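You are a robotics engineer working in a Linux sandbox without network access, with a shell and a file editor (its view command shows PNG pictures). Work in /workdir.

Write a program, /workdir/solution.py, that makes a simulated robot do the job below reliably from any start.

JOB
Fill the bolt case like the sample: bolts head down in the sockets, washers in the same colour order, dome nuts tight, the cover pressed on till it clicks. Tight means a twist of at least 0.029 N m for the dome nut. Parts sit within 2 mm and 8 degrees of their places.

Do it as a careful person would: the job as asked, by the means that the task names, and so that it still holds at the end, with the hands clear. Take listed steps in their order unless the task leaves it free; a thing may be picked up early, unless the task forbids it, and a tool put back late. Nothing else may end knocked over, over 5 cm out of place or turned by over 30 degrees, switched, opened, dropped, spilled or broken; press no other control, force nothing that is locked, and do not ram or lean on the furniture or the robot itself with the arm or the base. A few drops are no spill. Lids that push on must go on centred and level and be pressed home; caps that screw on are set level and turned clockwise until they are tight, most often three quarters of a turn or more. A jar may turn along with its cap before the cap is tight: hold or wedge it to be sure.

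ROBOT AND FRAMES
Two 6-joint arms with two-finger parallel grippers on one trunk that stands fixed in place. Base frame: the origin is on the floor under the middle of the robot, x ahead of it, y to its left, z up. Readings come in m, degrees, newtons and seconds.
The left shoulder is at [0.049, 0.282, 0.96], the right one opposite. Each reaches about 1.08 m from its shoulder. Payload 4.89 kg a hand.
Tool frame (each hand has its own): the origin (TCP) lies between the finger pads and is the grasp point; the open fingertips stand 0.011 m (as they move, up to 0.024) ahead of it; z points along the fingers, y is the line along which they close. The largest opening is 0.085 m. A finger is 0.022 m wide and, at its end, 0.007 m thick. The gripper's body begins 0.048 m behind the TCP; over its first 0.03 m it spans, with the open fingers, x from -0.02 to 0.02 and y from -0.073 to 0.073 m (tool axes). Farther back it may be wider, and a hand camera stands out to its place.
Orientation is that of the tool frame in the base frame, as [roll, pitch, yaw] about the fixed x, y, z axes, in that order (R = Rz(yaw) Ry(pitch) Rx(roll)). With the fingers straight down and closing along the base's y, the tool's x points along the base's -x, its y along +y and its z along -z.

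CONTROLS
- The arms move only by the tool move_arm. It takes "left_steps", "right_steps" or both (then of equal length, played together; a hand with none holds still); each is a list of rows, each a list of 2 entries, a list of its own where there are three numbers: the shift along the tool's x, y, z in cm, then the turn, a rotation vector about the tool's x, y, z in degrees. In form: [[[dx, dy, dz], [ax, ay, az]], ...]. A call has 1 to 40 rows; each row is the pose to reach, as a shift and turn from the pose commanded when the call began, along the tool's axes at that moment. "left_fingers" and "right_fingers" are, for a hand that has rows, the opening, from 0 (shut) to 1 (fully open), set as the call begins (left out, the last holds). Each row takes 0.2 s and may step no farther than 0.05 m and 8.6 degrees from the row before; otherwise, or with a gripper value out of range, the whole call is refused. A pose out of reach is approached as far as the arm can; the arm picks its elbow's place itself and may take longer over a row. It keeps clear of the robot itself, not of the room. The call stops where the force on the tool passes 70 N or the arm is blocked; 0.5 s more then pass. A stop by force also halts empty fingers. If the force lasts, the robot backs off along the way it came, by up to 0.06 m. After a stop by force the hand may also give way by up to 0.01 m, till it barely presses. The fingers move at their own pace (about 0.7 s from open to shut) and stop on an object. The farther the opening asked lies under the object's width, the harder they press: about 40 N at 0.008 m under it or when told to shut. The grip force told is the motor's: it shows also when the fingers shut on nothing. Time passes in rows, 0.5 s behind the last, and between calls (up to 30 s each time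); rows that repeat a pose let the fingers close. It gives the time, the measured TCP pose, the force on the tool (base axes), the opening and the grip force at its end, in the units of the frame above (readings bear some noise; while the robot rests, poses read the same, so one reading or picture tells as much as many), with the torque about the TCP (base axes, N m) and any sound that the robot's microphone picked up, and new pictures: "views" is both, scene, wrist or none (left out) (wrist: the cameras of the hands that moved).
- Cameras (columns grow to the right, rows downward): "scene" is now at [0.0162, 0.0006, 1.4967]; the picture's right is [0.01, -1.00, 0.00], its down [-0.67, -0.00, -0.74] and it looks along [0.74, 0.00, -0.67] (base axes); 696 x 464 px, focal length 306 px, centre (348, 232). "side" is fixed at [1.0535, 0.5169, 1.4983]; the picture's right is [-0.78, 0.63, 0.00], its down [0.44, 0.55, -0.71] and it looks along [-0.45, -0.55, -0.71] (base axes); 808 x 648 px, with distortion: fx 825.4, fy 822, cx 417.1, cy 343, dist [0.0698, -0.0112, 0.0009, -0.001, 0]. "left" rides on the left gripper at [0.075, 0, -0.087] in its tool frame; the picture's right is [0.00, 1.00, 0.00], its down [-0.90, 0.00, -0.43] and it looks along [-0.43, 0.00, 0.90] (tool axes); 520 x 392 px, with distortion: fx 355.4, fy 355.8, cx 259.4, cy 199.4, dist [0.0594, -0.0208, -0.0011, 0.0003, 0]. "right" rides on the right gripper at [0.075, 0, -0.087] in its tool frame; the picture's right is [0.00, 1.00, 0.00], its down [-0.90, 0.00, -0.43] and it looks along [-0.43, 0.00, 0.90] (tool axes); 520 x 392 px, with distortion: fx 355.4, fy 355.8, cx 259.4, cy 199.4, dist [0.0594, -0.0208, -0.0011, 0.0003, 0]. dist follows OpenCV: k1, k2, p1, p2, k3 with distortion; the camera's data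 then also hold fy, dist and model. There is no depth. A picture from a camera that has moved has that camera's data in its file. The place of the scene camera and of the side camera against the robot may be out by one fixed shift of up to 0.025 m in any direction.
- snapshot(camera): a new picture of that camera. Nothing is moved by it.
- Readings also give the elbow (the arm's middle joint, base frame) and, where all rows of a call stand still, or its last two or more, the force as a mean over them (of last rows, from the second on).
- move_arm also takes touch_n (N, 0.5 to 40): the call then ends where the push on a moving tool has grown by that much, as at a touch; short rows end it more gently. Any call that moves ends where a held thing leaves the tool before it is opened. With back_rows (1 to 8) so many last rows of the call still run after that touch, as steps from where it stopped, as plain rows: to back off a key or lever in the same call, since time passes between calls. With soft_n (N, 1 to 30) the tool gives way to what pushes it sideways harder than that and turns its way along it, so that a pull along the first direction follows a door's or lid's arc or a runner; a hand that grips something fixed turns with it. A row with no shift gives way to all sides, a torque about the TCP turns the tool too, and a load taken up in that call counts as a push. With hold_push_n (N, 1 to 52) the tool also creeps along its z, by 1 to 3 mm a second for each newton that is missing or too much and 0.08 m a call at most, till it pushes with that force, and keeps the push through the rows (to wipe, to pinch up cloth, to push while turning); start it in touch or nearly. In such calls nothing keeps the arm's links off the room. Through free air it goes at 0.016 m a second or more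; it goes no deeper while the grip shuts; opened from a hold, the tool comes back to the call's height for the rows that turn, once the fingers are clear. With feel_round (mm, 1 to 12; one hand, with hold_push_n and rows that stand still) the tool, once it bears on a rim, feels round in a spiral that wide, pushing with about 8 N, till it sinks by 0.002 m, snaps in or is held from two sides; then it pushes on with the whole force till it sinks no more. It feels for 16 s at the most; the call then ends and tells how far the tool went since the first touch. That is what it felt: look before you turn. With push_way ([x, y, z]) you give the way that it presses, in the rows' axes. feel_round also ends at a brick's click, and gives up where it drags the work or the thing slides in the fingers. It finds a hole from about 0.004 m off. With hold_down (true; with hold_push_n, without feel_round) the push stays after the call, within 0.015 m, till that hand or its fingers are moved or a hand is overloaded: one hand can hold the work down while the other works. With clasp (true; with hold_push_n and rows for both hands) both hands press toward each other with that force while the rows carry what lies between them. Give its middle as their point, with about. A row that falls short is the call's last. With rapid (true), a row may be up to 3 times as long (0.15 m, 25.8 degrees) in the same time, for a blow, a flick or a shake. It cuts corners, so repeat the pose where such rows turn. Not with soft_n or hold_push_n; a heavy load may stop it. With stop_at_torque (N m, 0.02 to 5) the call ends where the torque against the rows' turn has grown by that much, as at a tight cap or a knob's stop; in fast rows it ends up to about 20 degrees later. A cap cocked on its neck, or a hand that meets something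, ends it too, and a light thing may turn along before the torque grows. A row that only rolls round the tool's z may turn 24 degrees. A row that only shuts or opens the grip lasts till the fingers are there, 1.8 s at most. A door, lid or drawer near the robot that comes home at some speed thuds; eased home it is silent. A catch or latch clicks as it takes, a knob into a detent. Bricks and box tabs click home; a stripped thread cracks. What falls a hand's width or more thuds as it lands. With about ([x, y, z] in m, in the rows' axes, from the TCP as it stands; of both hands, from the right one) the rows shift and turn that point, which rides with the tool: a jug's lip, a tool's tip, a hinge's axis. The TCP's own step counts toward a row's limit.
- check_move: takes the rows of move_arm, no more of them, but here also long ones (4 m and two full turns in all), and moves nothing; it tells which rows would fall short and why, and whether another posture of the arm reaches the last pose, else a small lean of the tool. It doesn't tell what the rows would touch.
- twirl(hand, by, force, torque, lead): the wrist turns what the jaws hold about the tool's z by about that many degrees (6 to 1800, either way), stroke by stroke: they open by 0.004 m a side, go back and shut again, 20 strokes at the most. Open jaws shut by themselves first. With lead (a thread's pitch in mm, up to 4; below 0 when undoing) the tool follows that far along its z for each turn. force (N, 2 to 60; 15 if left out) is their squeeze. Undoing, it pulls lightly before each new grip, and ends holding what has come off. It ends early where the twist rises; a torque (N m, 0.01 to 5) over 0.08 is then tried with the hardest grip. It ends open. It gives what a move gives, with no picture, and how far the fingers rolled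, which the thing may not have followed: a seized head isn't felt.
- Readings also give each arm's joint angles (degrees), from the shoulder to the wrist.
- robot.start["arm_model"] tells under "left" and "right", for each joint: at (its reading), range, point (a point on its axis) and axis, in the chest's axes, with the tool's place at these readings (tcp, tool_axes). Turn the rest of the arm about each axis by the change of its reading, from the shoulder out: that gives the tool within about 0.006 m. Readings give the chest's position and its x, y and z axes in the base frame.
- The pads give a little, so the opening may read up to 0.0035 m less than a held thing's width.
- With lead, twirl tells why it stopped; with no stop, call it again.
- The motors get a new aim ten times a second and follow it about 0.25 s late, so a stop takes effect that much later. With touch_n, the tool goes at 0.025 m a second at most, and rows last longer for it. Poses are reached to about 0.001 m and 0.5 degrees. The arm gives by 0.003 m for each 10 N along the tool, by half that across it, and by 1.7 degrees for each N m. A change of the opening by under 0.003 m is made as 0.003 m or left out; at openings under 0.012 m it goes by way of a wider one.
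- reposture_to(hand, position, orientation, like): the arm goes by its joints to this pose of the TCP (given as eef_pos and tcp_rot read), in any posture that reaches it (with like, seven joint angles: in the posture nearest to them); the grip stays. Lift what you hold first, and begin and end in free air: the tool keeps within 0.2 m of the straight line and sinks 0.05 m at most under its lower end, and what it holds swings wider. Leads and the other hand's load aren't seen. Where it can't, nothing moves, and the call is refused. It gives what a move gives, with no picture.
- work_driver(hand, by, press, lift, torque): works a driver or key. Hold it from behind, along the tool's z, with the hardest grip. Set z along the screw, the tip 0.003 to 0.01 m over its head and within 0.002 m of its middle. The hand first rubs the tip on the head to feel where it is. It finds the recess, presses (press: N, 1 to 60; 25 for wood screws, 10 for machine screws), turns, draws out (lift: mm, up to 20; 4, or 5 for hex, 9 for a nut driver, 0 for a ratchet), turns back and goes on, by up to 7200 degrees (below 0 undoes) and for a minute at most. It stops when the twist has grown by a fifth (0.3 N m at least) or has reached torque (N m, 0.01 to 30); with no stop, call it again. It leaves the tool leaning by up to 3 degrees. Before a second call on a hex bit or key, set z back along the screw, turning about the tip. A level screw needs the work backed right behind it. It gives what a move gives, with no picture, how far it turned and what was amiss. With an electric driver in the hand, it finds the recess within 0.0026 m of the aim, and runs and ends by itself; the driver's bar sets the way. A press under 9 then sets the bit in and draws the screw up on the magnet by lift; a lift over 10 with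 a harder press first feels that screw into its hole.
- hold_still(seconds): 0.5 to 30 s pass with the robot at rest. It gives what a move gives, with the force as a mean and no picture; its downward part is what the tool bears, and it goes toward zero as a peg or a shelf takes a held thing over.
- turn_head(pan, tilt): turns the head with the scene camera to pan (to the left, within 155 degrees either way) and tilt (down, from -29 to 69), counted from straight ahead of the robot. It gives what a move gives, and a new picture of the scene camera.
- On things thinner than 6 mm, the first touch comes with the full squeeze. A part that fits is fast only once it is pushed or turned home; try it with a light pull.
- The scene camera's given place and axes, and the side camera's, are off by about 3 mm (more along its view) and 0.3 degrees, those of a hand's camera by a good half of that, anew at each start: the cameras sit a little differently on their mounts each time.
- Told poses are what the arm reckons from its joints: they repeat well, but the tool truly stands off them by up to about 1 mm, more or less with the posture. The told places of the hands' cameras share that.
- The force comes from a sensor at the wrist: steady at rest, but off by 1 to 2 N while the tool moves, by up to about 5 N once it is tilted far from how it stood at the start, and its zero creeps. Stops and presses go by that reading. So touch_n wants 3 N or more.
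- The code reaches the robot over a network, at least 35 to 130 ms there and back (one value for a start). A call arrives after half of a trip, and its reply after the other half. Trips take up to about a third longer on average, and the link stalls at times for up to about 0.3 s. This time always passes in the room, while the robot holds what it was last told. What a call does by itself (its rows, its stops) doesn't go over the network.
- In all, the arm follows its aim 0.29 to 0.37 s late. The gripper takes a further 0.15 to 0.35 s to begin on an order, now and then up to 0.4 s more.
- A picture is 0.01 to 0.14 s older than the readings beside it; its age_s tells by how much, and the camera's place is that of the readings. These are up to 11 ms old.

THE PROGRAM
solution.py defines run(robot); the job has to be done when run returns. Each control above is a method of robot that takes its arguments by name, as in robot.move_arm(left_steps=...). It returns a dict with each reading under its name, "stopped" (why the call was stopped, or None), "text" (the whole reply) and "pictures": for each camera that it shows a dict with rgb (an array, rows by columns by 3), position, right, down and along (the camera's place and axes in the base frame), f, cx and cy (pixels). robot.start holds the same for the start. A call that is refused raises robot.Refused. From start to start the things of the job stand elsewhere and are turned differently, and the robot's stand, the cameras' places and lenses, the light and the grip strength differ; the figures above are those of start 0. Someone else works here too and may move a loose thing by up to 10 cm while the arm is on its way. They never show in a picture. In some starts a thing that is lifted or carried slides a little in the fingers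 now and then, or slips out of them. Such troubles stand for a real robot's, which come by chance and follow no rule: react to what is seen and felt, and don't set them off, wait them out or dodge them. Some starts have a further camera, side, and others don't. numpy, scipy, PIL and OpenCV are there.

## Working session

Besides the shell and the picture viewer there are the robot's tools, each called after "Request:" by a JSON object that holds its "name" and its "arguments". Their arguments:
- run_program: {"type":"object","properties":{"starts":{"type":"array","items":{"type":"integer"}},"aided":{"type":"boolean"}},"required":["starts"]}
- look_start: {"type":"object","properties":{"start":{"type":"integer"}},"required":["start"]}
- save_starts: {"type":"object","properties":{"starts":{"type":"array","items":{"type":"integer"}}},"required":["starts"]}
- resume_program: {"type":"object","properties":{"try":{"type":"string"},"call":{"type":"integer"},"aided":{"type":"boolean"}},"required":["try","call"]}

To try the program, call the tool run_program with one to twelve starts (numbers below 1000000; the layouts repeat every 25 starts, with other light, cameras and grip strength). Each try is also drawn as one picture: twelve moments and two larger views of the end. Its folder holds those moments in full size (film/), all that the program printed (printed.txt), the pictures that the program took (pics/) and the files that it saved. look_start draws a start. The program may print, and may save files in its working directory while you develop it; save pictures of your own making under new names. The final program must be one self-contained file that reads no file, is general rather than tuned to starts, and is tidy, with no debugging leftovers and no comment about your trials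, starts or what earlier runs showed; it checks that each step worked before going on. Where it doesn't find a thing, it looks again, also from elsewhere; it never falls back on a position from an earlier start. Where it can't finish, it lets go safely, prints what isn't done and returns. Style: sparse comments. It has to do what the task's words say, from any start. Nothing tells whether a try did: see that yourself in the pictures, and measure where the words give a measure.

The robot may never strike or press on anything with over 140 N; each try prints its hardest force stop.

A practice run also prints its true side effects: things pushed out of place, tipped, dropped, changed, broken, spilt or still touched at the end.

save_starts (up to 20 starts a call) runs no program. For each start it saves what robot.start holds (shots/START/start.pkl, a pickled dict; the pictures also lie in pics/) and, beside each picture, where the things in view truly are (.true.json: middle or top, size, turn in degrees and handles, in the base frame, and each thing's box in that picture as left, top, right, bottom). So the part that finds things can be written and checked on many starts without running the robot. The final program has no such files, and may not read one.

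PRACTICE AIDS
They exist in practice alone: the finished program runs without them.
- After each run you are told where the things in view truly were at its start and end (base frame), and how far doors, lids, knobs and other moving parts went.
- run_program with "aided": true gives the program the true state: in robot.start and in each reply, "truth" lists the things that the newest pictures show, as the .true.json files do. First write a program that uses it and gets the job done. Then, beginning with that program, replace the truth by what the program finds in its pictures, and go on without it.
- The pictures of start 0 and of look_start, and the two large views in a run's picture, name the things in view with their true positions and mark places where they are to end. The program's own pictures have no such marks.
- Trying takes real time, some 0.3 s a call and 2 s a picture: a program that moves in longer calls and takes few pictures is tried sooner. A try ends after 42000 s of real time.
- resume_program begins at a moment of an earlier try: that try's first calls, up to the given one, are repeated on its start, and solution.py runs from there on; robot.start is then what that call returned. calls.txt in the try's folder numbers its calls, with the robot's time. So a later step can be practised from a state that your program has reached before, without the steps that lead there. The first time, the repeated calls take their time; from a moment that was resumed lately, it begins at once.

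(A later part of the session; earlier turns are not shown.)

```bash
cd /workdir; cat src/e_job.py
```

```text
TRAVEL_HEIGHT, SEARCH_DEPTH = 0.118, 0.165
# Places to look at, from the tray; all but the first two of an arm are used only while something is missing
SURVEY = {"right": [(-0.12, -0.12), (-0.01, -0.17), (-0.12, 0.0), (0.07, -0.19), (-0.06, -0.26), (-0.17, -0.1)],
          "left": [(-0.12, 0.19), (-0.01, 0.22), (-0.12, 0.36), (-0.01, 0.38), (0.07, 0.22), (-0.17, 0.1)]}


class Bench:
    """Knows where things are, and moves the arms about to see them."""

    def __init__(self, robot):
        self.arms = [Arm(robot, "right"), Arm(robot, "left")]
        self.out = set(self.arms)
        self.parts, self.may_lie = [], False

    def park(self, arm):
        if arm in self.out:
            home = arm.base + [0.48, 0, 0.1]
            arm.travel(home, tool_axes(0), min(home[2], arm.aim[2] + 0.12))
            self.out.discard(arm)

    def call(self, arm):
        for other in self.arms:
            if other is not arm:
                self.park(other)
        self.out.add(arm)

    def go(self, arm, tcp, axes, opening=None, look=False):
        self.call(arm)
        arm.travel(tcp, axes, self.tray[2] + TRAVEL_HEIGHT, opening, views="wrist" if look else "none")
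        return arm.view() if look else None

    def look_at(self, arm, target, distance, yaw=0.0, lean=0.0):
        """A picture with the open hand pointing at the target, leaned outward as far as its reach needs."""
        across = np.cross(target - arm.base, UP)
        for outward in range(0, 46, 3):
            axes = rotmat(outward * across / np.linalg.norm(across)) @ tool_axes(yaw, lean)
            tcp = target - axes[:, 2] * distance
            tcp[2] = max(tcp[2], self.tray[2] + 0.095)
            if arm.reaches(tcp, axes):
                return self.go(arm, tcp, axes, FULL_OPENING, look=True)
        raise Mishap(f"the {arm.side} arm can't get a view of {np.round(target, 2)}")

    def nearest_arm(self, at):
        return min(self.arms, key=lambda arm: np.linalg.norm(arm.base - at))

    def from_tray(self, x, y):
        return self.tray + turn("z", self.tray_yaw) @ [x, y, 0]

    def fixtures(self):
        return [Block(self.tray, self.tray_yaw, np.array([34, 110]) * MM, 8 * MM),
                Block(self.tray, self.tray_yaw, np.array([26, 85]) * MM, 13 * MM),
                Block(self.sample, self.tray_yaw, np.array([28, 90]) * MM, 68 * MM)]

    def blocks(self, *but):
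        return self.fixtures() + [part.block() for part in self.parts if part not in but]

    def find_case(self):
        for arm, ys in zip(self.arms * 2, [(-0.07, 0.04), (0.2, 0.09), (-0.25, -0.16), (0.0, 0.1)]):
            self.call(arm)
            views = []
            for y in ys:
                arm.travel(arm.base * [0, 0, 1] + [0.68, y, 0.11], tool_axes(0, 10), 0.0, FULL_OPENING,
                           views="wrist")
                views.append(arm.view())
            z = table_height(views, (0.82, np.mean(ys)))
            for view in views:
                if found := find_tray(view, z):
                    self.tray, self.tray_yaw = found
                    self.sample = self.from_tray(SAMPLE_BEHIND, 0)
                    for each in self.arms:
                        each.table = self.tray[2]
                    return
        raise Trouble("the tray was not found")

    def read_colours(self):
        """The hues of the sample's washers, socket by socket."""
        arms = sorted(self.arms, key=lambda arm: np.linalg.norm(arm.base - self.tray))
        for distance, arm in itertools.product((0.17, 0.13, 0.22), arms):
            view = self.look_at(arm, self.from_tray(0.04, 0), distance)
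            if found := read_sample(view, self.sample, self.tray_yaw):
                gaps = [abs(wrap(a - b, 360)) for a, b in itertools.combinations(found[1], 2)]
                if min(gaps) > 15:
                    self.sample, self.hues = found
                    return
        raise Trouble("the sample's colours could not be read")

    def note(self, seen):
        """Takes a sighting into the list of loose parts; bolt or nut is told from all views together."""
        for part in self.parts:
            near = np.linalg.norm(part.at[:2] - seen.at[:2]) < 9 * MM
            if part.kind == seen.kind == "cover" or (near and "cover" not in (part.kind, seen.kind)):
                part.at, part.yaw, part.hue, part.kind, part.lying = seen.at, seen.yaw, seen.hue, seen.kind, seen.lying
                part.share = max(part.share, seen.share)
                part.boltness += seen.boltness
                if part.kind in ("bolt", "nut"):
                    part.kind = "bolt" if part.boltness > 0 else "nut"
                return
        self.parts.append(seen)

    def observe(self, arm, view, centre, half, cover=True):
        """Brings the list of loose parts up to date from a picture."""
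        if cover and (seen := find_cover(view, centre, half, arm.table, arm.wood, self.fixtures())):
            dbg("      cover", seen)  # DEV
            if seen.share > FOUND_SHARE["cover"]:
                self.note(seen)
        for seen in find_parts(view, centre, half, arm.table, arm.wood, self.fixtures(), self.may_lie):
            if seen.at[0] < self.tray[0] + SEARCH_DEPTH:
                self.note(seen)
        covers = [part.block() for part in self.parts if part.kind == "cover"]
        self.parts = [part for part in self.parts if part.kind == "cover" or not (
            any(block.distance(part.at) < 3 * MM for block in covers)
            or bare_share(view, part.at + UP * 5 * MM, 7 * MM, arm.wood) > 0.97)]

    def scan(self, arm, target, distance=0.2, yaw=0.0):
        view = self.look_at(arm, target, distance, yaw, lean=6)
        if arm.wood is None:
            arm.wood = table_colour(view, self.tray)
        self.observe(arm, view, np.array([self.tray[0], target[1]]), (0.22, 0.25))

    def search(self, enough):
        """Looks over the table from one place after another till enough is found."""
        for yaw, arm in itertools.product((0, 60), self.arms):
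            for x, y in SURVEY[arm.side]:
                if enough():
                    return
                self.scan(arm, self.from_tray(x, y), yaw=-arm.sign * yaw)
            self.may_lie = True

    def free_spots(self, near, room, part=None):
        """Places on the table with room round them, or round the part if it stood there; the nearest first."""
        middle, half = self.from_tray(-0.01, 0.06), np.array([0.115, 0.28])
        outline = np.zeros((1, 3))
        if part and part.kind == "cover":
            outline = level_grid((0, 0), COVER_HALF, 12 * MM, 0.0).reshape(-1, 3) @ turn("z", part.yaw).T
            half -= np.abs(outline).max(0)[:2] - 20 * MM
        spots = level_grid(middle, half, 10 * MM, self.tray[2]).reshape(-1, 3)
        gaps = np.min([block.distance(spots[:, None] + outline).min(1) for block in self.blocks(part)], axis=0)
        order = np.argsort(np.linalg.norm(spots - near, axis=1))
        return spots[order][gaps[order] >= min(room, gaps.max())]

    def feel_top(self, arm, top, half_width, above, below):
        """The height at which the shut fingers meet a top expected here, or None."""
        heading = arm.posture(top, tool_axes(0))[1]
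        for lean in LEANS:
            axes = tool_axes(heading, lean)
            tip = np.array([0, 3.5 * MM, tip_depth(0)])
            rise = min(half_width, 11 * MM) * np.tan(np.radians(lean))
            tcp = top + UP * (rise + above) - axes @ tip
            if arm.reaches(tcp + UP * 0.02, axes):
                break
        if np.linalg.norm(arm.aim[:2] - tcp[:2]) > 0.03 or arm not in self.out:
            self.go(arm, tcp + UP * 0.01, axes, 0)
        else:
            arm.travel(tcp + UP * 0.01, axes, tcp[2] + 0.015, 0)
        arm.move(tcp, rest=1)
        met = arm.touch_down(above + below)
        return (arm.tcp + arm.axes @ tip)[2] - rise if met else None

    def calibrate(self, arm):
        """Feels the table's height, and finds how the hand's camera sits from pictures all round."""
        for x, y in ((-0.08, 0.15), (-0.1, 0.22), (-0.03, 0.2)):
            near = self.from_tray(x, arm.sign * y)
            spot = self.free_spots(near, 0.035)[0]
            heading = arm.posture(spot, tool_axes(0))[1]
            views = [self.look_at(arm, spot, distance, heading + yaw, lean) for yaw, lean, distance in
                     [(-110, 0, 0.1), (-55, 0, 0.1), (0, 18, 0.11), (55, 0, 0.1), (110, 0, 0.1), (0, 0, 0.17),
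                      (0, 0, 0.1)]]
            self.observe(arm, views[-1], spot, (0.09, 0.09), cover=False)
            spot = self.free_spots(spot, 0.03)[0]
            if bare_share(views[-1], spot, 16 * MM, arm.wood) < 0.95:
                continue
            height = self.feel_top(arm, spot, 1.0, 6 * MM, 8 * MM)
            if height is None:
                continue
            arm.table = height
            mount, mismatch = calibrate(views, spot, arm.table, arm.wood)
            dbg(arm.side, "table", arm.table, "mount", mount * 1000, mismatch)  # DEV
            if mismatch < 0.25:
                arm.mount = mount
                return
        raise Trouble(f"the {arm.side} hand's camera could not be calibrated")

    def survey(self):
        self.find_case()
        self.read_colours()
        dbg("tray", self.tray, self.tray_yaw, self.sample, np.array(self.hues))  # DEV
        for arm in self.arms:
            for x, y in SURVEY[arm.side][:2]:
                self.scan(arm, self.from_tray(x, y))
            self.calibrate(arm)
        self.search(lambda: len(self.parts) >= 3 * len(SOCKET_YS) + 1)
        arm = self.nearest_arm(self.tray)
        if found := fit_tray(self.look_at(arm, self.tray, 0.1), self.tray, self.tray_yaw, 6 * MM):
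            self.tray[:2], self.tray_yaw = found[0][:2], found[1]
        dbg("tray", self.tray, self.tray_yaw, *self.parts, sep="\n")  # DEV
```

```bash
cd /workdir; cat src/f_work.py
```

```text
# By kind: what is there before it, the height over the collar at which it meets that, and at which it ends
STACK = {"bolt": (SOCKET, 0.0, -HEAD_HEIGHT), "washer": (BOLT_IN_SOCKET, BOLT_TIP, 0.0),
         "nut": (WASHER_ON_BOLT, BOLT_TIP, WASHER_HEIGHT)}
FREE_STROKES, TIGHT_STROKE, BRAKE_PUSH = 14, 79, 15
TRIES = 10


@dataclass
class Hold:
    """A part in the hand: its foot in the tool frame, and its yaw less the tool's."""
    part: Part
    plan: Plan
    foot: np.ndarray
    twist: float
    width: float
    edges: np.ndarray

    def pose(self, at, yaw):
        axes = tool_axes(yaw, self.plan.way.lean)
        return at - axes @ self.foot, axes

    def arc(self, at, start, end):
        """Poses that turn the part where it stands."""
        return [self.pose(at, yaw) for yaw in np.linspace(start, end, int(abs(end - start) / 24.5) + 2)[1:]]

    def at(self):
        return self.plan.arm.tcp + self.plan.arm.axes @ self.foot

    def lost(self):
        return self.plan.arm.opening < self.width - 2 * MM


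class Job(Bench):
    def __init__(self, robot):
        super().__init__(robot)
        self.hold = None
        self.tray_offsets = {arm.side: [] for arm in self.arms}

    def collar(self, arm, socket):
        return arm.on_table(self.from_tray(0, SOCKET_YS[socket])) + UP * COLLAR_TOP

    # Taking and putting down

    def fetch(self, wanted, goal, goal_yaw, screw=False):
        """Takes up one of the wanted parts so that it can be brought to the goal."""
        def direct(part, blocks):
            if part.lying:
                return Plan(np.inf)
            return plan_carry(self.arms, part, goal, goal_yaw, blocks, screw=screw)

        for _ in range(6):
            self.search(wanted)
            if not wanted():
                raise Trouble("the part was not found")
            plan, part = min(((direct(part, self.blocks(part)), part) for part in wanted()), key=lambda o: o[0].cost)
            if plan:
                self.pick(part, plan)
                return self.hold
            self.prepare(part, direct)
        raise Mishap(f"the {part.kind} could not be got ready")

    def prepare(self, part, direct):
        """Brings a part that can't go straight to its goal one step nearer to that."""
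        if part.lying and (plan := plan_standing_up(self.arms, part, self.blocks(part))):
            return self.stand_up(part, plan)
        suits = partial(plan_standing_up, self.arms) if part.lying else direct
        if self.relay(part, self.from_tray(-0.12, 0) * [1, 0, 1], suits):
            return
        for other in sorted(self.parts, key=lambda other: other.block().distance(part.at))[1:3]:
            if plan_carry(self.arms, part, part.at, None, self.blocks(part, other), awkward=True):
                if self.relay(other, other.at, lambda moved, _: moved.block().distance(part.at) > 0.05):
                    return
        self.parts.remove(part)
        raise Mishap(f"a {part.kind} is out of reach")

    def relay(self, part, near, suits):
        """Moves a part to a free place that suits; tells whether there was one."""
        blocks = self.blocks(part)
        if not plan_carry(self.arms, part, part.at, None, blocks, awkward=True):
            return False
        yaws = range(-180, 180, 30) if part.lying else [part.yaw if part.kind == "cover" else None]
        for spot, yaw in itertools.product(self.free_spots(near, 0.028, part)[:300:5], yaws):
            if suits(replace(part, at=spot, yaw=yaw or 0.0), blocks):
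                if plan := plan_carry(self.arms, part, spot, yaw, blocks, awkward=True):
                    dbg("relay to", spot, yaw)  # DEV
                    self.pick(part, plan)
                    self.set_down(spot, plan.place_yaw)
                    return True
        return False

    def stand_up(self, part, plan):
        """Takes a lying part with the hand tipped far one way, and sets it down with the hand tipped the other."""
        self.pick(part, plan)
        hold, arm = self.hold, plan.arm
        spot = hold.part.at - turn("z", hold.part.yaw)[:, 0] * 4 * MM
        hold.foot = arm.axes.T @ (spot + UP * 5 * MM - arm.tcp) * [1, 0, 1]
        hold.plan.way, hold.part.lying = STANDING_UP[part.kind][1], False
        self.set_down(spot, hold.plan.pick_yaw)

    def look_closely(self, arm, view, part):
        """The part as the picture shows it, or None if it isn't there."""
        at = arm.on_table(part.at)
        if part.kind == "cover":
            seen = fit_cover(view, at, part.yaw)
        elif part.kind == "washer":
            seen = identify_washer(view, at, 5 * MM)
        else:
            seen = identify_hex(view, at, 5 * MM, self.may_lie)
        dbg("  look", seen)  # DEV
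        same = part.kind != "washer" or abs(wrap(seen.hue - part.hue, 360)) < 20
        return seen if same and seen.share > CLOSE_SHARE[seen.kind] else None

    def approach(self, part, plan):
        """Goes over a part and looks again; gives the part as it is seen from there, and the yaw to take it at."""
        arm, grip = plan.arm, GRIPS[part.form]
        tcp, axes = plan.way.pose(grip, arm.on_table(part.at), plan.pick_yaw)
        above = UP * 0.1 + axes[:, 0] * 0.03 if part.kind == "cover" else UP * LOOK_RISE
        view = self.go(arm, *arm.within_reach(tcp + above, axes), grip.wide, look=True)
        seen = self.look_closely(arm, view, part)
        self.parts.remove(part)
        if seen is None:
            self.scan(arm, part.at)
            raise Mishap(f"the {part.kind} was not where it had been")
        self.observe(arm, view, seen.at, (0.07, 0.1) if part.kind == "cover" else (0.05, 0.05), cover=False)
        seen.share = max(seen.share, part.share)
        self.parts = [other for other in self.parts if np.linalg.norm(other.at - seen.at) > 9 * MM] + [seen]
        turned = 0.0 if part.form in ("bolt", "washer") else wrap(seen.yaw - part.yaw, SYMMETRY[part.form])
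        if seen.form != part.form or abs(turned) > 30:
            seen.boltness *= 10
            raise Mishap(f"the {part.form} was a {seen.form} at {seen.yaw:.0f} degrees")
        if np.isinf(pose_costs(arm, grip, plan.way, seen.at, [plan.pick_yaw + turned], self.blocks(seen), 0.02)[0]):
            raise Mishap(f"there is no room to grip the {part.kind}")
        return seen, plan.pick_yaw + turned

    def pick(self, part, plan):
        arm, grip = plan.arm, GRIPS[part.form]
        dbg("pick", part, arm.side, plan.cost, plan.way.aside * 1000, plan.way.lean, plan.pick_yaw, plan.place_yaw)  # DEV
        part, yaw = self.approach(part, plan)
        tcp, axes = plan.way.pose(grip, part.at, yaw)
        arm.move(tcp + UP * 25 * MM, axes)
        arm.move(tcp, step=4 * MM, rest=1, touch_n=6)
        if arm.stopped:
            self.may_lie = True
            raise Mishap(f"the fingers met something above the {part.kind}")
        if part.lying:
            arm.touch_down(5 * MM)
            arm.move(arm.tcp + UP * 0.7 * MM, rest=1)
        arm.set_fingers(grip.width - 5 * MM if part.kind == "cover" else 0, views="wrist")
        dbg("  grip", arm.opening * 1000, arm.squeeze, near_truth(arm))  # DEV
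        if not (4 * MM < arm.opening < 18 * MM if part.lying else -3 * MM < arm.opening - grip.width < 1.2 * MM):
            arm.set_fingers(grip.wide)
            self.may_lie = True
            raise Mishap(f"the grip missed the {part.kind}")
        foot = arm.axes.T @ (part.at - arm.tcp) * [1, 0, 1]
        self.parts.remove(part)
        self.hold = Hold(part, replace(plan, pick_yaw=yaw), foot, part.yaw - yaw_of(arm.axes), arm.opening,
                         edges_in_gap(arm.view(), foot))

    def bring(self, at, yaw):
        """Carries the held part over a place, checks that it still sits as it did, and gives the picture."""
        hold, arm = self.hold, self.hold.plan.arm
        view = self.go(arm, *hold.pose(at, yaw), look=True)
        if hold.lost():
            raise Mishap(f"the {hold.part.kind} slipped out of the fingers")
        shift = slide(hold.edges, edges_in_gap(view, hold.foot))
        dbg("  in hand", shift * 1000, arm.opening * 1000, hold.at() * 1000, near_truth(arm))  # DEV
        if hold.part.kind != "cover" and abs(shift) > 0.5 * MM:
            raise Mishap(f"the {hold.part.kind} slid in the fingers")
        return view

    def let_go(self, rise=30 * MM, **options):
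        arm = self.hold.plan.arm
        arm.release(self.hold.width + 8 * MM)
        self.hold = None
        arm.move(arm.aim + UP * rise, step=0.012, **options)

    def set_down(self, spot, yaw):
        """Stands the held part on the table."""
        hold, arm = self.hold, self.hold.plan.arm
        spot = arm.on_table(spot)
        self.go(arm, *hold.pose(spot + UP * 20 * MM, yaw))
        arm.move(arm.aim - UP * 10 * MM, step=4 * MM, touch_n=5)
        if not arm.stopped:
            arm.touch_down(20 * MM)
        self.parts.append(replace(hold.part, at=arm.on_table(hold.at()), yaw=yaw + hold.twist))
        self.let_go()

    def recover(self):
        """After a mishap: puts back what the hand holds, or looks for what it lost."""
        if self.hold and not self.hold.lost():
            self.set_down(self.hold.part.at, self.hold.plan.pick_yaw)
        elif self.hold:
            arm, at = self.hold.plan.arm, self.hold.at()
            self.hold, self.may_lie, known = None, True, len(self.parts)
            for yaw in (0, 50, -50):
                if len(self.parts) <= known:
                    self.scan(arm, arm.on_table(at), 0.15, yaw)

    def attempt(self, step, *details):
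        for tries_left in reversed(range(TRIES)):
            try:
                self.recover()
                return step(*details)
            except Mishap as mishap:
                dbg("MISHAP", mishap)  # DEV
                if not tries_left:
                    raise

    # Filling the sockets

    def lower_onto(self, socket, yaw):
        """Lowers the held part onto a socket till it touches; gives the collar's middle."""
        hold, arm = self.hold, self.hold.plan.arm
        shape, entry, end = STACK[hold.part.kind]
        collar = self.collar(arm, socket)
        view = self.bring(collar + UP * LOOK_RISE, yaw)
        fit = locate(view, shape, collar, 4 * MM, yaw=self.tray_yaw)
        dbg("  target", (fit.at - collar) * 1000, fit.share)  # DEV
        if fit.share < 0.35:
            raise Mishap(f"socket {socket + 1} doesn't look ready for its {hold.part.kind}")
        self.tray_offsets[arm.side].append(fit.at - collar)
        arm.move(hold.pose(fit.at + UP * (entry + 10 * MM), yaw)[0], step=4 * MM, touch_n=6)
        if arm.stopped:
            raise Mishap(f"the {hold.part.kind} met something above its socket")
        arm.settle(*hold.pose(fit.at + UP * (entry + 4 * MM), yaw))
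        met = arm.touch_down(entry - end + 12 * MM)
        dbg("  touch", met, (hold.at() - fit.at) * 1000, arm.force, near_truth(arm))  # DEV
        if hold.lost() or not met:
            raise Mishap(f"the {hold.part.kind} did not meet its socket")
        return fit.at

    def loose(self, kind):
        return [part for part in self.parts if part.kind == kind]

    def hex_parts(self, kind, socket):
        """The surest of the loose bolts or nuts; failing those, the most doubtful of too many of the other kind."""
        others = self.loose("nut" if kind == "bolt" else "bolt")
        if not self.loose(kind) and len(others) > (len(SOCKET_YS) if kind == "bolt" else 0):
            part = min(others, key=lambda part: abs(part.boltness))
            if abs(part.boltness) < 1:
                part.kind, part.boltness = kind, 0.0
        return sorted(self.loose(kind), key=lambda part: -part.share)[:len(SOCKET_YS) - socket]

    def set_bolt(self, socket):
        flats = self.tray_yaw + 30
        hold = self.fetch(lambda: self.hex_parts("bolt", socket), self.collar(self.arms[0], socket), flats)
        arm, yaw = hold.plan.arm, hold.plan.place_yaw
        yaw += wrap(flats - hold.twist - yaw, 60)
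        for _ in range(3):
            collar = self.lower_onto(socket, yaw)
            if hold.at()[2] < collar[2] - 0.8 * MM:
                break
        else:
            arm.move(arm.aim, rest=1, hold_push_n=8, feel_round=2, push_way=(arm.aim_axes.T @ -UP).tolist())
            arm.bear_down(3)
            dbg("  felt", (hold.at() - collar) * 1000, arm.force, near_truth(arm))  # DEV
        self.let_go(15 * MM)
        height = self.feel_top(arm, collar + UP * BOLT_TIP, 2.2 * MM, 7 * MM, 6 * MM)
        dbg("  bolt tip", height and (height - collar[2]) * 1000, near_truth(arm))  # DEV
        if height is None or abs(height - collar[2] - BOLT_TIP) > 1.8 * MM:
            raise Trouble(f"the bolt did not go down into socket {socket + 1}")

    def washers_for(self, socket):
        """The loose washers whose colour is nearer to this socket's in the sample than to any other's."""
        return [part for part in self.loose("washer")
                if np.argmin(np.abs(wrap(np.array(self.hues) - part.hue, 360))) == socket]

    def set_washer(self, socket):
        hold = self.fetch(lambda: self.washers_for(socket), self.collar(self.arms[0], socket), None)
        arm = hold.plan.arm
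        for _ in range(3):
            collar = self.lower_onto(socket, hold.plan.place_yaw)
            if hold.at()[2] < collar[2] + 6 * MM:
                break
        else:
            raise Mishap("the washer did not go over its bolt")
        self.let_go(collar[2] + LOOK_RISE - hold.at()[2], rest=1, views="wrist")
        view = arm.view()
        fit = locate(view, WASHER_ON_BOLT, collar, 4 * MM)
        dbg("  washer", (fit.at - collar) * 1000, fit.share, washer_hue(view, fit.at), near_truth(arm))  # DEV
        if np.linalg.norm(fit.at - collar) > 1.5 * MM or not abs(wrap(washer_hue(view, fit.at) - hold.part.hue, 360)) < 20:
            raise Trouble(f"the washer doesn't lie flat in socket {socket + 1}")

    def set_nut(self, socket):
        hold = self.fetch(lambda: self.hex_parts("nut", socket), self.collar(self.arms[0], socket), None, screw=True)
        arm = hold.plan.arm
        collar = self.lower_onto(socket, hold.plan.place_yaw)
        if hold.at()[2] > collar[2] + BOLT_TIP + 2 * MM:
            raise Mishap("the nut did not go onto its bolt")
        self.run_down(collar)
        self.tighten(collar)
        self.let_go(12 * MM)
        top = collar + UP * (WASHER_HEIGHT + NUT_HEIGHT)
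        height = self.feel_top(arm, top, 0, 7 * MM, 5 * MM)
        dbg("  nut top", height and (height - collar[2]) * 1000, near_truth(arm))  # DEV
        if height is None or abs(height - top[2]) > 1.8 * MM:
            raise Trouble(f"the nut in socket {socket + 1} is not down on its washer")

    def run_down(self, collar):
        """Turns the held nut clockwise, stroke by stroke, till it is nearly on its washer."""
        hold, arm = self.hold, self.hold.plan.arm
        start, wide = hold.plan.place_yaw, GRIPS["nut"].wide
        tcp, axes = hold.plan.way.pose(GRIPS["nut"], np.zeros(3), 0)
        for stroke in range(FREE_STROKES):
            foot = collar + UP * (BOLT_TIP - MM - (stroke + 0.5) * STROKE / 360 * THREAD_PITCH)
            arm.follow([hold.pose(foot, start)] * 4 + hold.arc(foot, start, start - STROKE), 0, rapid=True)
            dbg("   stroke", stroke, arm.opening * 1000, arm.force, (hold.at() - foot) * 1000, near_truth(arm))  # DEV
            if hold.lost():
                raise Mishap("the nut came off its bolt")
            hold.foot = -axes.T @ tcp
            arm.follow([arm.stay()] * 4 + hold.arc(foot, start - STROKE, start), wide, rapid=True)

    def tighten(self, collar):
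        """Turns the nut on, with a push, till its bolt turns with it.

        The twist is too small for the wrist to feel. But a nut that is down takes the bolt's head along against
        the socket's walls, and is seen to spring back when let go. Quick strokes under a push brake the head
        with more than the twist asked for, as long as the fingers don't slide down onto the washer.
        """
        hold, arm = self.hold, self.hold.plan.arm
        seat = collar + UP * WASHER_HEIGHT
        yaw = start = hold.plan.place_yaw
        push_per_squeeze, springs = 0.42, 0
        for _ in range(16):
            arm.follow(hold.arc(seat + UP * 1.7 * MM, yaw, start), rapid=True)
            arm.set_fingers(0, loaded=True)
            if hold.lost():
                raise Mishap("the nut came off its bolt")
            z0 = (hold.at() - seat)[2] * 1000  # DEV
            push = min(push_per_squeeze * arm.squeeze, BRAKE_PUSH)
            sunk, yaw = seat + UP * (1.7 * MM - push * GIVE_PER_NEWTON), start - TIGHT_STROKE
            arm.follow([hold.pose(sunk, start)] * 3 + hold.arc(sunk, start, yaw), loaded=True, rapid=True)
            on_washer = hold.at()[2] < seat[2] - 0.7 * MM
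            held = arm.squeeze, arm.force, z0, (hold.at() - seat) * 1000  # DEV
            arm.follow([hold.pose(np.append(seat[:2], hold.at()[2]), yaw)] * 2, loaded=True)
            arm.set_fingers(GRIPS["nut"].wide, views="wrist")
            spring = wrap(locate(arm.view(), NUT, seat, 2 * MM, SYMMETRY["nut"]).yaw - 30 - yaw, 60)
            if on_washer:
                push_per_squeeze *= 0.85
            elif spring > 9:
                springs += 1
            dbg("   tight", spring, springs, *held, near_truth(arm))  # DEV
            if springs == 3:
                return
            start = hold.plan.place_yaw - 20 + wrap(yaw + spring - hold.plan.place_yaw + 20, 60)
        raise Trouble("a nut does not get tight")

    # The cover

    def set_cover(self):
        hold = self.fetch(lambda: self.loose("cover"), self.tray + UP * COVER_SEAT, self.tray_yaw)
        arm, yaw = hold.plan.arm, hold.plan.place_yaw
        seat = self.seat_of_cover(arm)
        self.bring(seat + UP * LOOK_RISE, yaw)
        for x, y in ((0, 0), (0, 1.3), (0, -1.3), (1, 0), (-1, 0)):
            aim = seat + turn("z", self.tray_yaw) @ [x, y, 0] * MM
            arm.move(hold.pose(aim + UP * 14 * MM, yaw)[0], step=4 * MM, touch_n=6)
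            if arm.stopped:
                break
            arm.settle(*hold.pose(aim + UP * 10 * MM, yaw))
            arm.touch_down(18 * MM)
            dbg("  cover", (hold.at() - seat) * 1000, arm.force, near_truth(arm))  # DEV
            if hold.lost():
                break
            if hold.at()[2] < seat[2] + 2.3 * MM:
                return self.let_go()
            arm.move(arm.aim + UP * 10 * MM)
        raise Mishap("the cover did not go over the tray")

    def seat_of_cover(self, arm):
        """Where the cover's foot ends, as this arm has seen the sockets."""
        offset = np.median(self.tray_offsets[arm.side] or [np.zeros(3)], axis=0)
        return arm.on_table(self.tray + offset) + UP * COVER_SEAT

    def press_cover(self):
        arm = self.nearest_arm(self.tray)
        top = self.seat_of_cover(arm) + UP * COVER_HEIGHT
        height = self.feel_top(arm, top, 1.0, 10 * MM, 5 * MM)
        dbg("  cover top", height and (height - top[2]) * 1000, near_truth(arm))  # DEV
        if height is None:
            raise Trouble("the cover is not on the tray")
        for force in (25, 38, 50):
            arm.bear_down(force, rows=8)
            arm.bear_down(3)
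            dbg("  sounds", arm.sounds, near_truth(arm))  # DEV
            if any("snap" in sound or "click" in sound for each in self.arms for sound in each.sounds):
                return
        raise Trouble("the cover did not click")

    def clear_hands(self):
        """Stands down whatever is held, and takes both arms away."""
        try:
            self.recover()
        except Trouble:
            if self.hold:
                self.let_go()
        for arm in self.arms:
            self.park(arm)


def run(robot):
    job = Job(robot)  # FINAL
    job, skip = dev_job(robot)  # DEV
    steps = [("look over the table", job.survey)]
    for name, step in (("bolt", job.set_bolt), ("washer", job.set_washer), ("nut", job.set_nut)):
        steps += [(f"{name} {socket + 1}", partial(step, socket)) for socket in range(len(SOCKET_YS))]
    steps += [("set the cover on", job.set_cover), ("press the cover home", job.press_cover)]
    steps = steps[skip:]  # DEV
    try:
        while steps:
            step_mark(job, steps)  # DEV
            job.attempt(steps[0][1])
            steps.pop(0)
        print("The case is filled and closed.")
    except (Trouble, robot.Refused) as trouble:
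        print(f"Stopped: {trouble}. Not done: {', '.join(name for name, _ in steps)}.")
    job.clear_hands()
```

```bash
cd /workdir; cat mk.sh harness.py st.py mkresume.py dev.py t6.py t7.py z4.py; ls runs
```

```text
# dev build; "mk.sh final" builds the tidy file; "mk.sh exp FILE" adds an experiment that starts from state.py
if [ "$1" = final ]; then cat src/*.py | grep -v '# DEV$' | sed 's/  # FINAL$//' > solution.py
elif [ "$1" = exp ]; then (cat src/*.py | grep -v '# FINAL$'; cat state.py $2 harness.py) > solution.py
else (cat src/*.py | grep -v '# FINAL$'; cat harness.py) > solution.py; fi
python -m pyflakes solution.py 2>/dev/null; python -m py_compile solution.py


# ---- dev harness
import pickle as _pk, time as _tm, traceback as _tb
np.set_printoptions(suppress=True,precision=4,linewidth=200,legacy='1.25')
_dbg=[]
def dbg(*a,sep=' '):
    def f(x):
        if isinstance(x,Part): return '%s %s yaw %.0f sh %.2f hue %.0f b %.2f'%(x.form,np.round(x.at*1000,1),x.yaw,x.share,x.hue,x.boltness)
        if isinstance(x,(float,np.floating)): return '%.4g'%x
        if isinstance(x,np.ndarray) and np.abs(x).max()>2: return str(np.round(x,1))
        return str(x)
    _dbg.append(('[%d] '%REC.n if REC else '')+sep.join(map(f,a)))
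REC=None
def near_truth(arm):
    out=[]
    for t in (arm.reply.get("truth") or []):
        if np.linalg.norm(np.array(t['centre'])[:2]-arm.tcp[:2])<0.02 and 'tray' not in t['name']: out.append('%s(%d,%d,%d y%d t%d)'%(t['name'].split()[-1][:4],*np.round(np.array(t['centre'])*1000),t['yaw'],t['tilt']))
    return ' '.join(out)
class _Rec:
    def __init__(s,r): s._r=r; s.log=[]; s.start=r.start; s.Refused=r.Refused; s.n=0
    def __getattr__(s,k):
        f=getattr(s._r,k)
        def g(**a):
            o=f(**a); s.n+=1
            s.log.append((k,a,{x:y for x,y in o.items()}))
            if o.get('heard'): dbg('HEARD',o['heard'])
            if o.get('stopped') and 'changed by as much' not in o['stopped']: dbg('STOPPED',o['stopped'])
            return o
        return g
_run=globals().get("run_exp",run)
def run(robot):
    global REC
    REC=r=_Rec(robot); t0=_tm.time()
    try: _run(r)
    except BaseException:
        dbg(_tb.format_exc()); raise
    finally:
        dbg('real time',_tm.time()-t0)
        st={k:v for k,v in robot.start.items() if k!='pictures'}
        _pk.dump((st,r.log),open('log.pkl','wb'))
        open('debug.txt','w').write('\n'.join(_dbg)+'\n')
def freeze(job):
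    """the job's state as plain data"""
    import copy
    def plain(x):
        if isinstance(x,Arm): return ('arm',x.side)
        if isinstance(x,(Part,Plan,Hold,Way)): return (type(x).__name__,{k:plain(v) for k,v in vars(x).items()})
        if isinstance(x,(list,set)): return type(x)(plain(v) for v in x)
        return x
    return _pk.dumps(({k:plain(v) for k,v in vars(job).items()},
        [{k:(v if k!='reply' else {a:b for a,b in v.items() if a!='pictures'}) for k,v in vars(a).items() if k!='robot'} for a in job.arms]))
def thaw(robot,text):
    import base64,zlib
    d,arms=_pk.loads(zlib.decompress(base64.b64decode(text)))
    A={}
    for a in arms:
        A[a['side']]=arm=object.__new__(Arm); vars(arm).update(a); arm.robot=robot
    def real(x):
        if isinstance(x,tuple) and len(x)==2 and isinstance(x[0],str):
            if x[0]=='arm': return A[x[1]]
            o=object.__new__(globals()[x[0]]); vars(o).update({k:real(v) for k,v in x[1].items()}); return o
        if isinstance(x,(list,set)): return type(x)(real(v) for v in x)
        return x
    job=object.__new__(Job); vars(job).update({k:real(v) for k,v in d.items()})
    return job

STATES={}
def step_mark(job,steps):
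    dbg("==",steps[0][0],max(a.reply["clock"] for a in job.arms))
    if REC:
        import base64,zlib
        STATES[REC.n]=(15-len(steps),base64.b64encode(zlib.compress(freeze(job))).decode())
        _pk.dump(STATES,open('states.pkl','wb'))
def dev_job(robot):
    if 'STATE' in globals(): return thaw(robot,STATE),SKIP
    return Job(robot),0
"""st.py rundir call: state.py from the step mark at that call"""
import sys,pickle
S=pickle.load(open(sys.argv[1]+'/states.pkl','rb')); k,t=S[int(sys.argv[2])]
open('state.py','w').write('STATE=%r\nSKIP=%d\n'%(t,k))
"""mkresume.py rundir call [srcdir]: replays the log to get the job's state at that call -> state.py"""
import sys,glob,pickle,base64,zlib
d,N=sys.argv[1],int(sys.argv[2]); sd=sys.argv[3] if len(sys.argv)>3 else 'src'
src=''.join(l for f in sorted(glob.glob(sd+'/*.py')) for l in open(f) if not l.rstrip().endswith('# FINAL'))
exec(compile(src+open('harness.py').read(),'src','exec'))
st,log=pickle.load(open(d+'/log.pkl','rb'))
class Stop(BaseException): pass
class Fake:
    Refused=KeyError
    def __init__(s): s.start=st; s.n=0
    def __getattr__(s,k):
        def g(**a):
            if s.n>=N: raise Stop
            s.n+=1; return log[s.n-1][2]
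        return g
jobs=[]; J=Job
class Job(J):
    def __init__(s,r): super().__init__(r); jobs.append(s)
try: _run(Fake())
except Stop: pass
open('state.py','w').write('STATE=%r\n'%base64.b64encode(zlib.compress(freeze(jobs[0]))).decode())
print('\n'.join(_dbg[-3:]))
import glob,pickle,json,sys,time
src=''.join(open(f).read()+'\n' for f in sorted(glob.glob('/workdir/src/*.py')))
exec(compile(src+open('/workdir/harness.py').read(),'src','exec'))
from mont import mont
np.set_printoptions(suppress=True,precision=4,linewidth=170)
def load(d):
    st,log=pickle.load(open(d+'/log.pkl','rb')); V=[]
    for i,(k,a,o) in enumerate(log):
        for side in ('left','right'):
            if side in (o.get('pictures') or {}) and side+'_eef_pos' in o:
                v=View(o['pictures'][side],o[side+'_eef_pos'],o[side+'_opening'],np.zeros(6)); v.side=side; v.call=i+1; v.opening=o[side+'_opening']; v.reply=o; V.append(v)
    return st,log,V
def bgr(x): return cv2.cvtColor(x,cv2.COLOR_RGB2BGR)
def truth(s):
    th={}
    for f in glob.glob(f'/workdir/shots/{s%25}/pics/*.true.json'):
        for t in json.load(open(f))['things']: th[(t['name'],tuple(t['centre']))]=t
    return list(th.values())
import re,sys
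for d in sys.argv[1:]:
    print(d); tot=None
    for l in open(d+'/debug.txt'):
        b=re.search(r'bolt\(\S+ y(-?\d+) t(\d+)',l); n=re.search(r'nut\(\S+ y(-?\d+) t(\d+)',l); w=re.search(r'wash\(\S+ y(-?\d+) t(\d+)',l)
        if 'pick nut' in l: lean=l.split()[-3]; off=None
        if not(n and (b or w)): continue
        if b and w: off=int(w[1])-int(b[1])
        if b: by=int(b[1])
        else: by=int(w[1])-(off or 0)
        rel=int(n[1])-by
        if ' touch ' in l: tot=0; last=rel; out=[]
        elif 'stroke' in l: tot+=(last-rel+60)%360-60; last=rel
        elif 'tight' in l:
            tot+=(last-rel+120)%360-120; last=rel; v=re.findall(r'-?\d+\.?\d*(?:e-?\d+)?',l.split('tight')[1])
            out.append('%d(s%.0f %.1f>%.1f%s)'%(tot,float(v[0]),float(v[6]),float(v[9]),' t'+n[2] if int(n[2])>2 else '')); g=v[2]
        elif 'nut top' in l: tot+=(last-rel+120)%360-120; print('  ',tot,'lean',lean,'grip',g,'bolt',(by%60)-30,' '.join(out))
from dev import *
st,log=pickle.load(open(sys.argv[1]+'/log.pkl','rb'))
a,b=int(sys.argv[2]),int(sys.argv[3]); name=sys.argv[4]
for i in range(a-1,min(b,len(log))):
    k,args,o=log[i]
    s='left' if 'left_steps' in args else 'right'
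    print(i+1,k,len(args.get(s+'_steps',[])),s,'t%.1f'%o['clock'],o[s+'_eef_pos'],o[s+'_tcp_rot'],o[s+'_opening'],o[s+'_finger_force'],o[s+'_wrist_force'],(o.get('stopped') or '')[:60],o.get('heard') or '',[(t['centre'],t['yaw'],t['tilt']) for t in o.get('truth') or [] if name in t['name']])
from dev import *
ims=[]
for a in sys.argv[1:]:
    d,c=a.split(':'); st,log,V=load(glob.glob('runs/'+d)[0])
    for c in c.split(','):
        v=[v for v in V if v.call==int(c)][0]; im=bgr(v.rgb).copy()
        cv2.putText(im,d+' '+c,(5,20),0,0.6,(0,255,255),2); ims.append(im)
        print(d,c,[(t['centre'],t['yaw']) for t in v.reply.get('truth',[]) if 'cover' in t['name']])
    del log,V
mont(ims,3 if len(ims)>4 else 2,'v/a.png',1)
003_start0
004_start0
005_start0
006_start11
006_start13
006_start15
006_start17
006_start18
006_start19
006_start3
006_start5
007_start0
007_start17
008_start0
009_start0
010_start0
011_start0
012_start0
013_start0
014_start0
015_start0
016_start0
017_start0
018_start0
018_start11
019_start0
020_start11
021_start11
022_start11
023_start1
023_start12
023_start13
023_start18
023_start2
023_start4
024_start1
025_start1
026_start10
026_start14
026_start16
026_start18
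026_start2
026_start20
026_start21
026_start22
026_start6
026_start7
026_start8
026_start9
027_start16
027_start20
027_start21
027_start9
```

```bash
cd /workdir; grep -nE 'MISHAP|STOPPED|relay|pick|==' runs/027_start21/debug.txt | tail -40; cat runs/027_start21/printed.txt; tail -30 runs/027_start21/calls.txt | cut -c1-250
```

```text
82:[32] == bolt 1 123.3
83:[32] pick bolt [ 862.  -120.   801.1] yaw 41 sh 0.91 hue 0 b 0.63 right 11.35 4 10 25.63 15.05
93:[46] == bolt 2 157.7
94:[46] pick bolt [930.5 311.6 801.1] yaw 14 sh 0.88 hue 0 b 0.46 left 12.54 4 10 14.26 -29.95
103:[64] == bolt 3 196.7
104:[64] pick bolt [804.6 156.9 801.1] yaw 12 sh 0.87 hue 0 b 0.37 left 11.98 2 5 -78.32 0.05411
124:[66] MISHAP the bolt was not where it had been
125:[66] pick bolt [860.1 223.9 799.4] yaw 21 sh 0.86 hue 0 b 0.19 left 6.5 2 5 -9.415 0.05411
134:[81] == bolt 4 239.9
135:[81] pick bolt [ 914.1 -106.4  801.1] yaw 9 sh 0.90 hue 0 b 0.38 right 21.03 5 20 8.624 30.05
145:[99] == washer 1 278.5
146:[99] pick washer [844.7 157.3 799.4] yaw 0 sh 0.84 hue 145 b 0.00 left 53.94 4 10 -150 -15
149:[101] MISHAP there is no room to grip the washer
150:[101] pick washer [845.1 157.3 799.4] yaw 0 sh 0.84 hue 140 b 0.00 left 60.82 5 15 -150 -15
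159:[111] == washer 2 315.6
160:[111] pick washer [806.8 242.4 799.4] yaw 0 sh 0.79 hue -90 b 0.00 left 16.27 4 10 0 -15
169:[121] == washer 3 340
170:[121] pick washer [945.  186.1 801.1] yaw 0 sh 0.53 hue 1 b 0.00 left 11.6 2 5 -15 -15
180:[133] == washer 4 365.4
181:[133] pick washer [945.2 229.6 799.4] yaw 0 sh 0.82 hue -138 b 0.00 left 6.311 0 0 0 -15
190:[143] == nut 1 388.3
191:[143] pick nut [838.7 -75.7 801.1] yaw 3 sh 0.76 hue 0 b -0.47 right 42.85 5 20 33.12 75
219:[205] == nut 2 536
220:[205] pick nut [ 770.7 -139.7  801.1] yaw 26 sh 0.75 hue 0 b -0.22 left 37.99 5 15 -4.063 30
247:[273] == nut 3 688.8
248:[273] pick nut [ 896.4 -141.7  800.4] yaw 26 sh 0.76 hue 0 b -0.96 left 83.43 5 30 -4.442 30
275:[334] == nut 4 829.2
276:[334] relay to [ 0.7696 -0.0654  0.8011] None
277:[334] pick nut [986.8 156.2 799.4] yaw 8 sh 0.81 hue 0 b -0.91 left 126.6 -7.5 -40 98.44 -120
281:[339] MISHAP the grip missed the nut
282:[339] pick nut [985.8 156.7 799.4] yaw 12 sh 0.81 hue 0 b -0.25 left 94.27 5 30 -78.4 30
285:[340] MISHAP there is no room to grip the nut
286:[340] MISHAP a nut is out of reach
303:[343] MISHAP a nut is out of reach
318:[345] MISHAP a nut is out of reach
336:[347] MISHAP a nut is out of reach
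353:[349] MISHAP a nut is out of reach
412:[357] MISHAP a nut is out of reach
465:[366] MISHAP a nut is out of reach
482:[369] MISHAP a nut is out of reach
Stopped: a nut is out of reach. Not done: nut 4, set the cover on, press the cover home.
341 851.2 s move_arm
342 854.6 s move_arm
343 874.2 s move_arm
344 882.4 s move_arm
345 899.8 s move_arm
346 906.9 s move_arm
347 925.6 s move_arm
348 935.1 s move_arm
349 953.9 s move_arm
350 962.1 s move_arm
351 981.0 s move_arm
352 990.6 s move_arm
353 1010.0 s move_arm
354 1016.6 s move_arm
355 1020.6 s move_arm
356 1041.8 s move_arm
357 1044.7 s move_arm
358 1061.6 s move_arm
359 1065.0 s move_arm
360 1079.8 s move_arm
361 1087.9 s move_arm
362 1105.2 s move_arm
363 1110.5 s move_arm
364 1114.6 s move_arm
365 1133.7 s move_arm
366 1136.6 s move_arm
367 1154.0 s move_arm
368 1157.5 s move_arm
369 1176.2 s move_arm
370 1186.8 s move_arm
```

```bash
cd /workdir; grep -nE 'MISHAP|STOPPED|relay|pick|==' runs/027_start16/debug.txt | tail -30; cat runs/027_start16/printed.txt; ls runs/027_start16 | head -30; du -sh runs; df -h /workdir | tail -1; nproc; free -g
```

```text
1:[0] == look over the table 0
108:[37] == bolt 1 147.6
109:[37] pick bolt [894.  317.3 803.9] yaw 25 sh 0.86 hue 0 b 0.36 left 5.016 0 0 -20.03 -14.89
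117:[56] == bolt 2 182.5
118:[56] pick bolt [909.5 191.9 803.9] yaw 33 sh 0.87 hue 0 b 0.43 left 7.996 0 0 48.46 -14.89
126:[73] == bolt 3 215.6
127:[73] pick bolt [907.8 -82.5 800.4] yaw 20 sh 0.89 hue 0 b 0.84 right 13.79 2 5 80.21 30.11
136:[89] == bolt 4 252
137:[89] relay to [ 0.6795 -0.0548  0.8039] None
138:[89] pick bolt [848.3  -7.9 800.4] yaw 42 sh 0.89 hue 0 b 0.62 right 32.6 0 10 -3.289 30
142:[98] pick bolt [679.7 -54.5 800.4] yaw 75 sh 0.89 hue 0 b 0.31 left 8.208 0 0 -59.86 -44.89
153:[112] == washer 1 307.9
154:[112] pick washer [837.1 181.5 803.9] yaw 0 sh 0.80 hue 143 b 0.00 left 22.28 0 0 -75 -30
163:[124] == washer 2 334.2
164:[124] pick washer [679.3 271.6 803.9] yaw 0 sh 0.80 hue -81 b 0.00 left 17.06 0 0 0 -15
169:[129] STOPPED stopped in row 10 (left hand): the held thing left the tool; the commanded pose is now the measured one
170:[129] MISHAP the left arm stopped in row 10 (left hand): the held thing left the tool; the commanded pose is now the measured one
Stopped: the part was not found. Not done: washer 2, washer 3, washer 4, nut 1, nut 2, nut 3, nut 4, set the cover on, press the cover home.
calls.txt
debug.txt
film
film.png
log.pkl
pics
printed.txt
solution.py
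states.pkl
2.5G	runs
/dev/vda        252G  4.0G   78G   5% /
2
               total        used        free      shared  buff/cache   available
Mem:               3           0           3           0           0           3
Swap:              0           0           0
```

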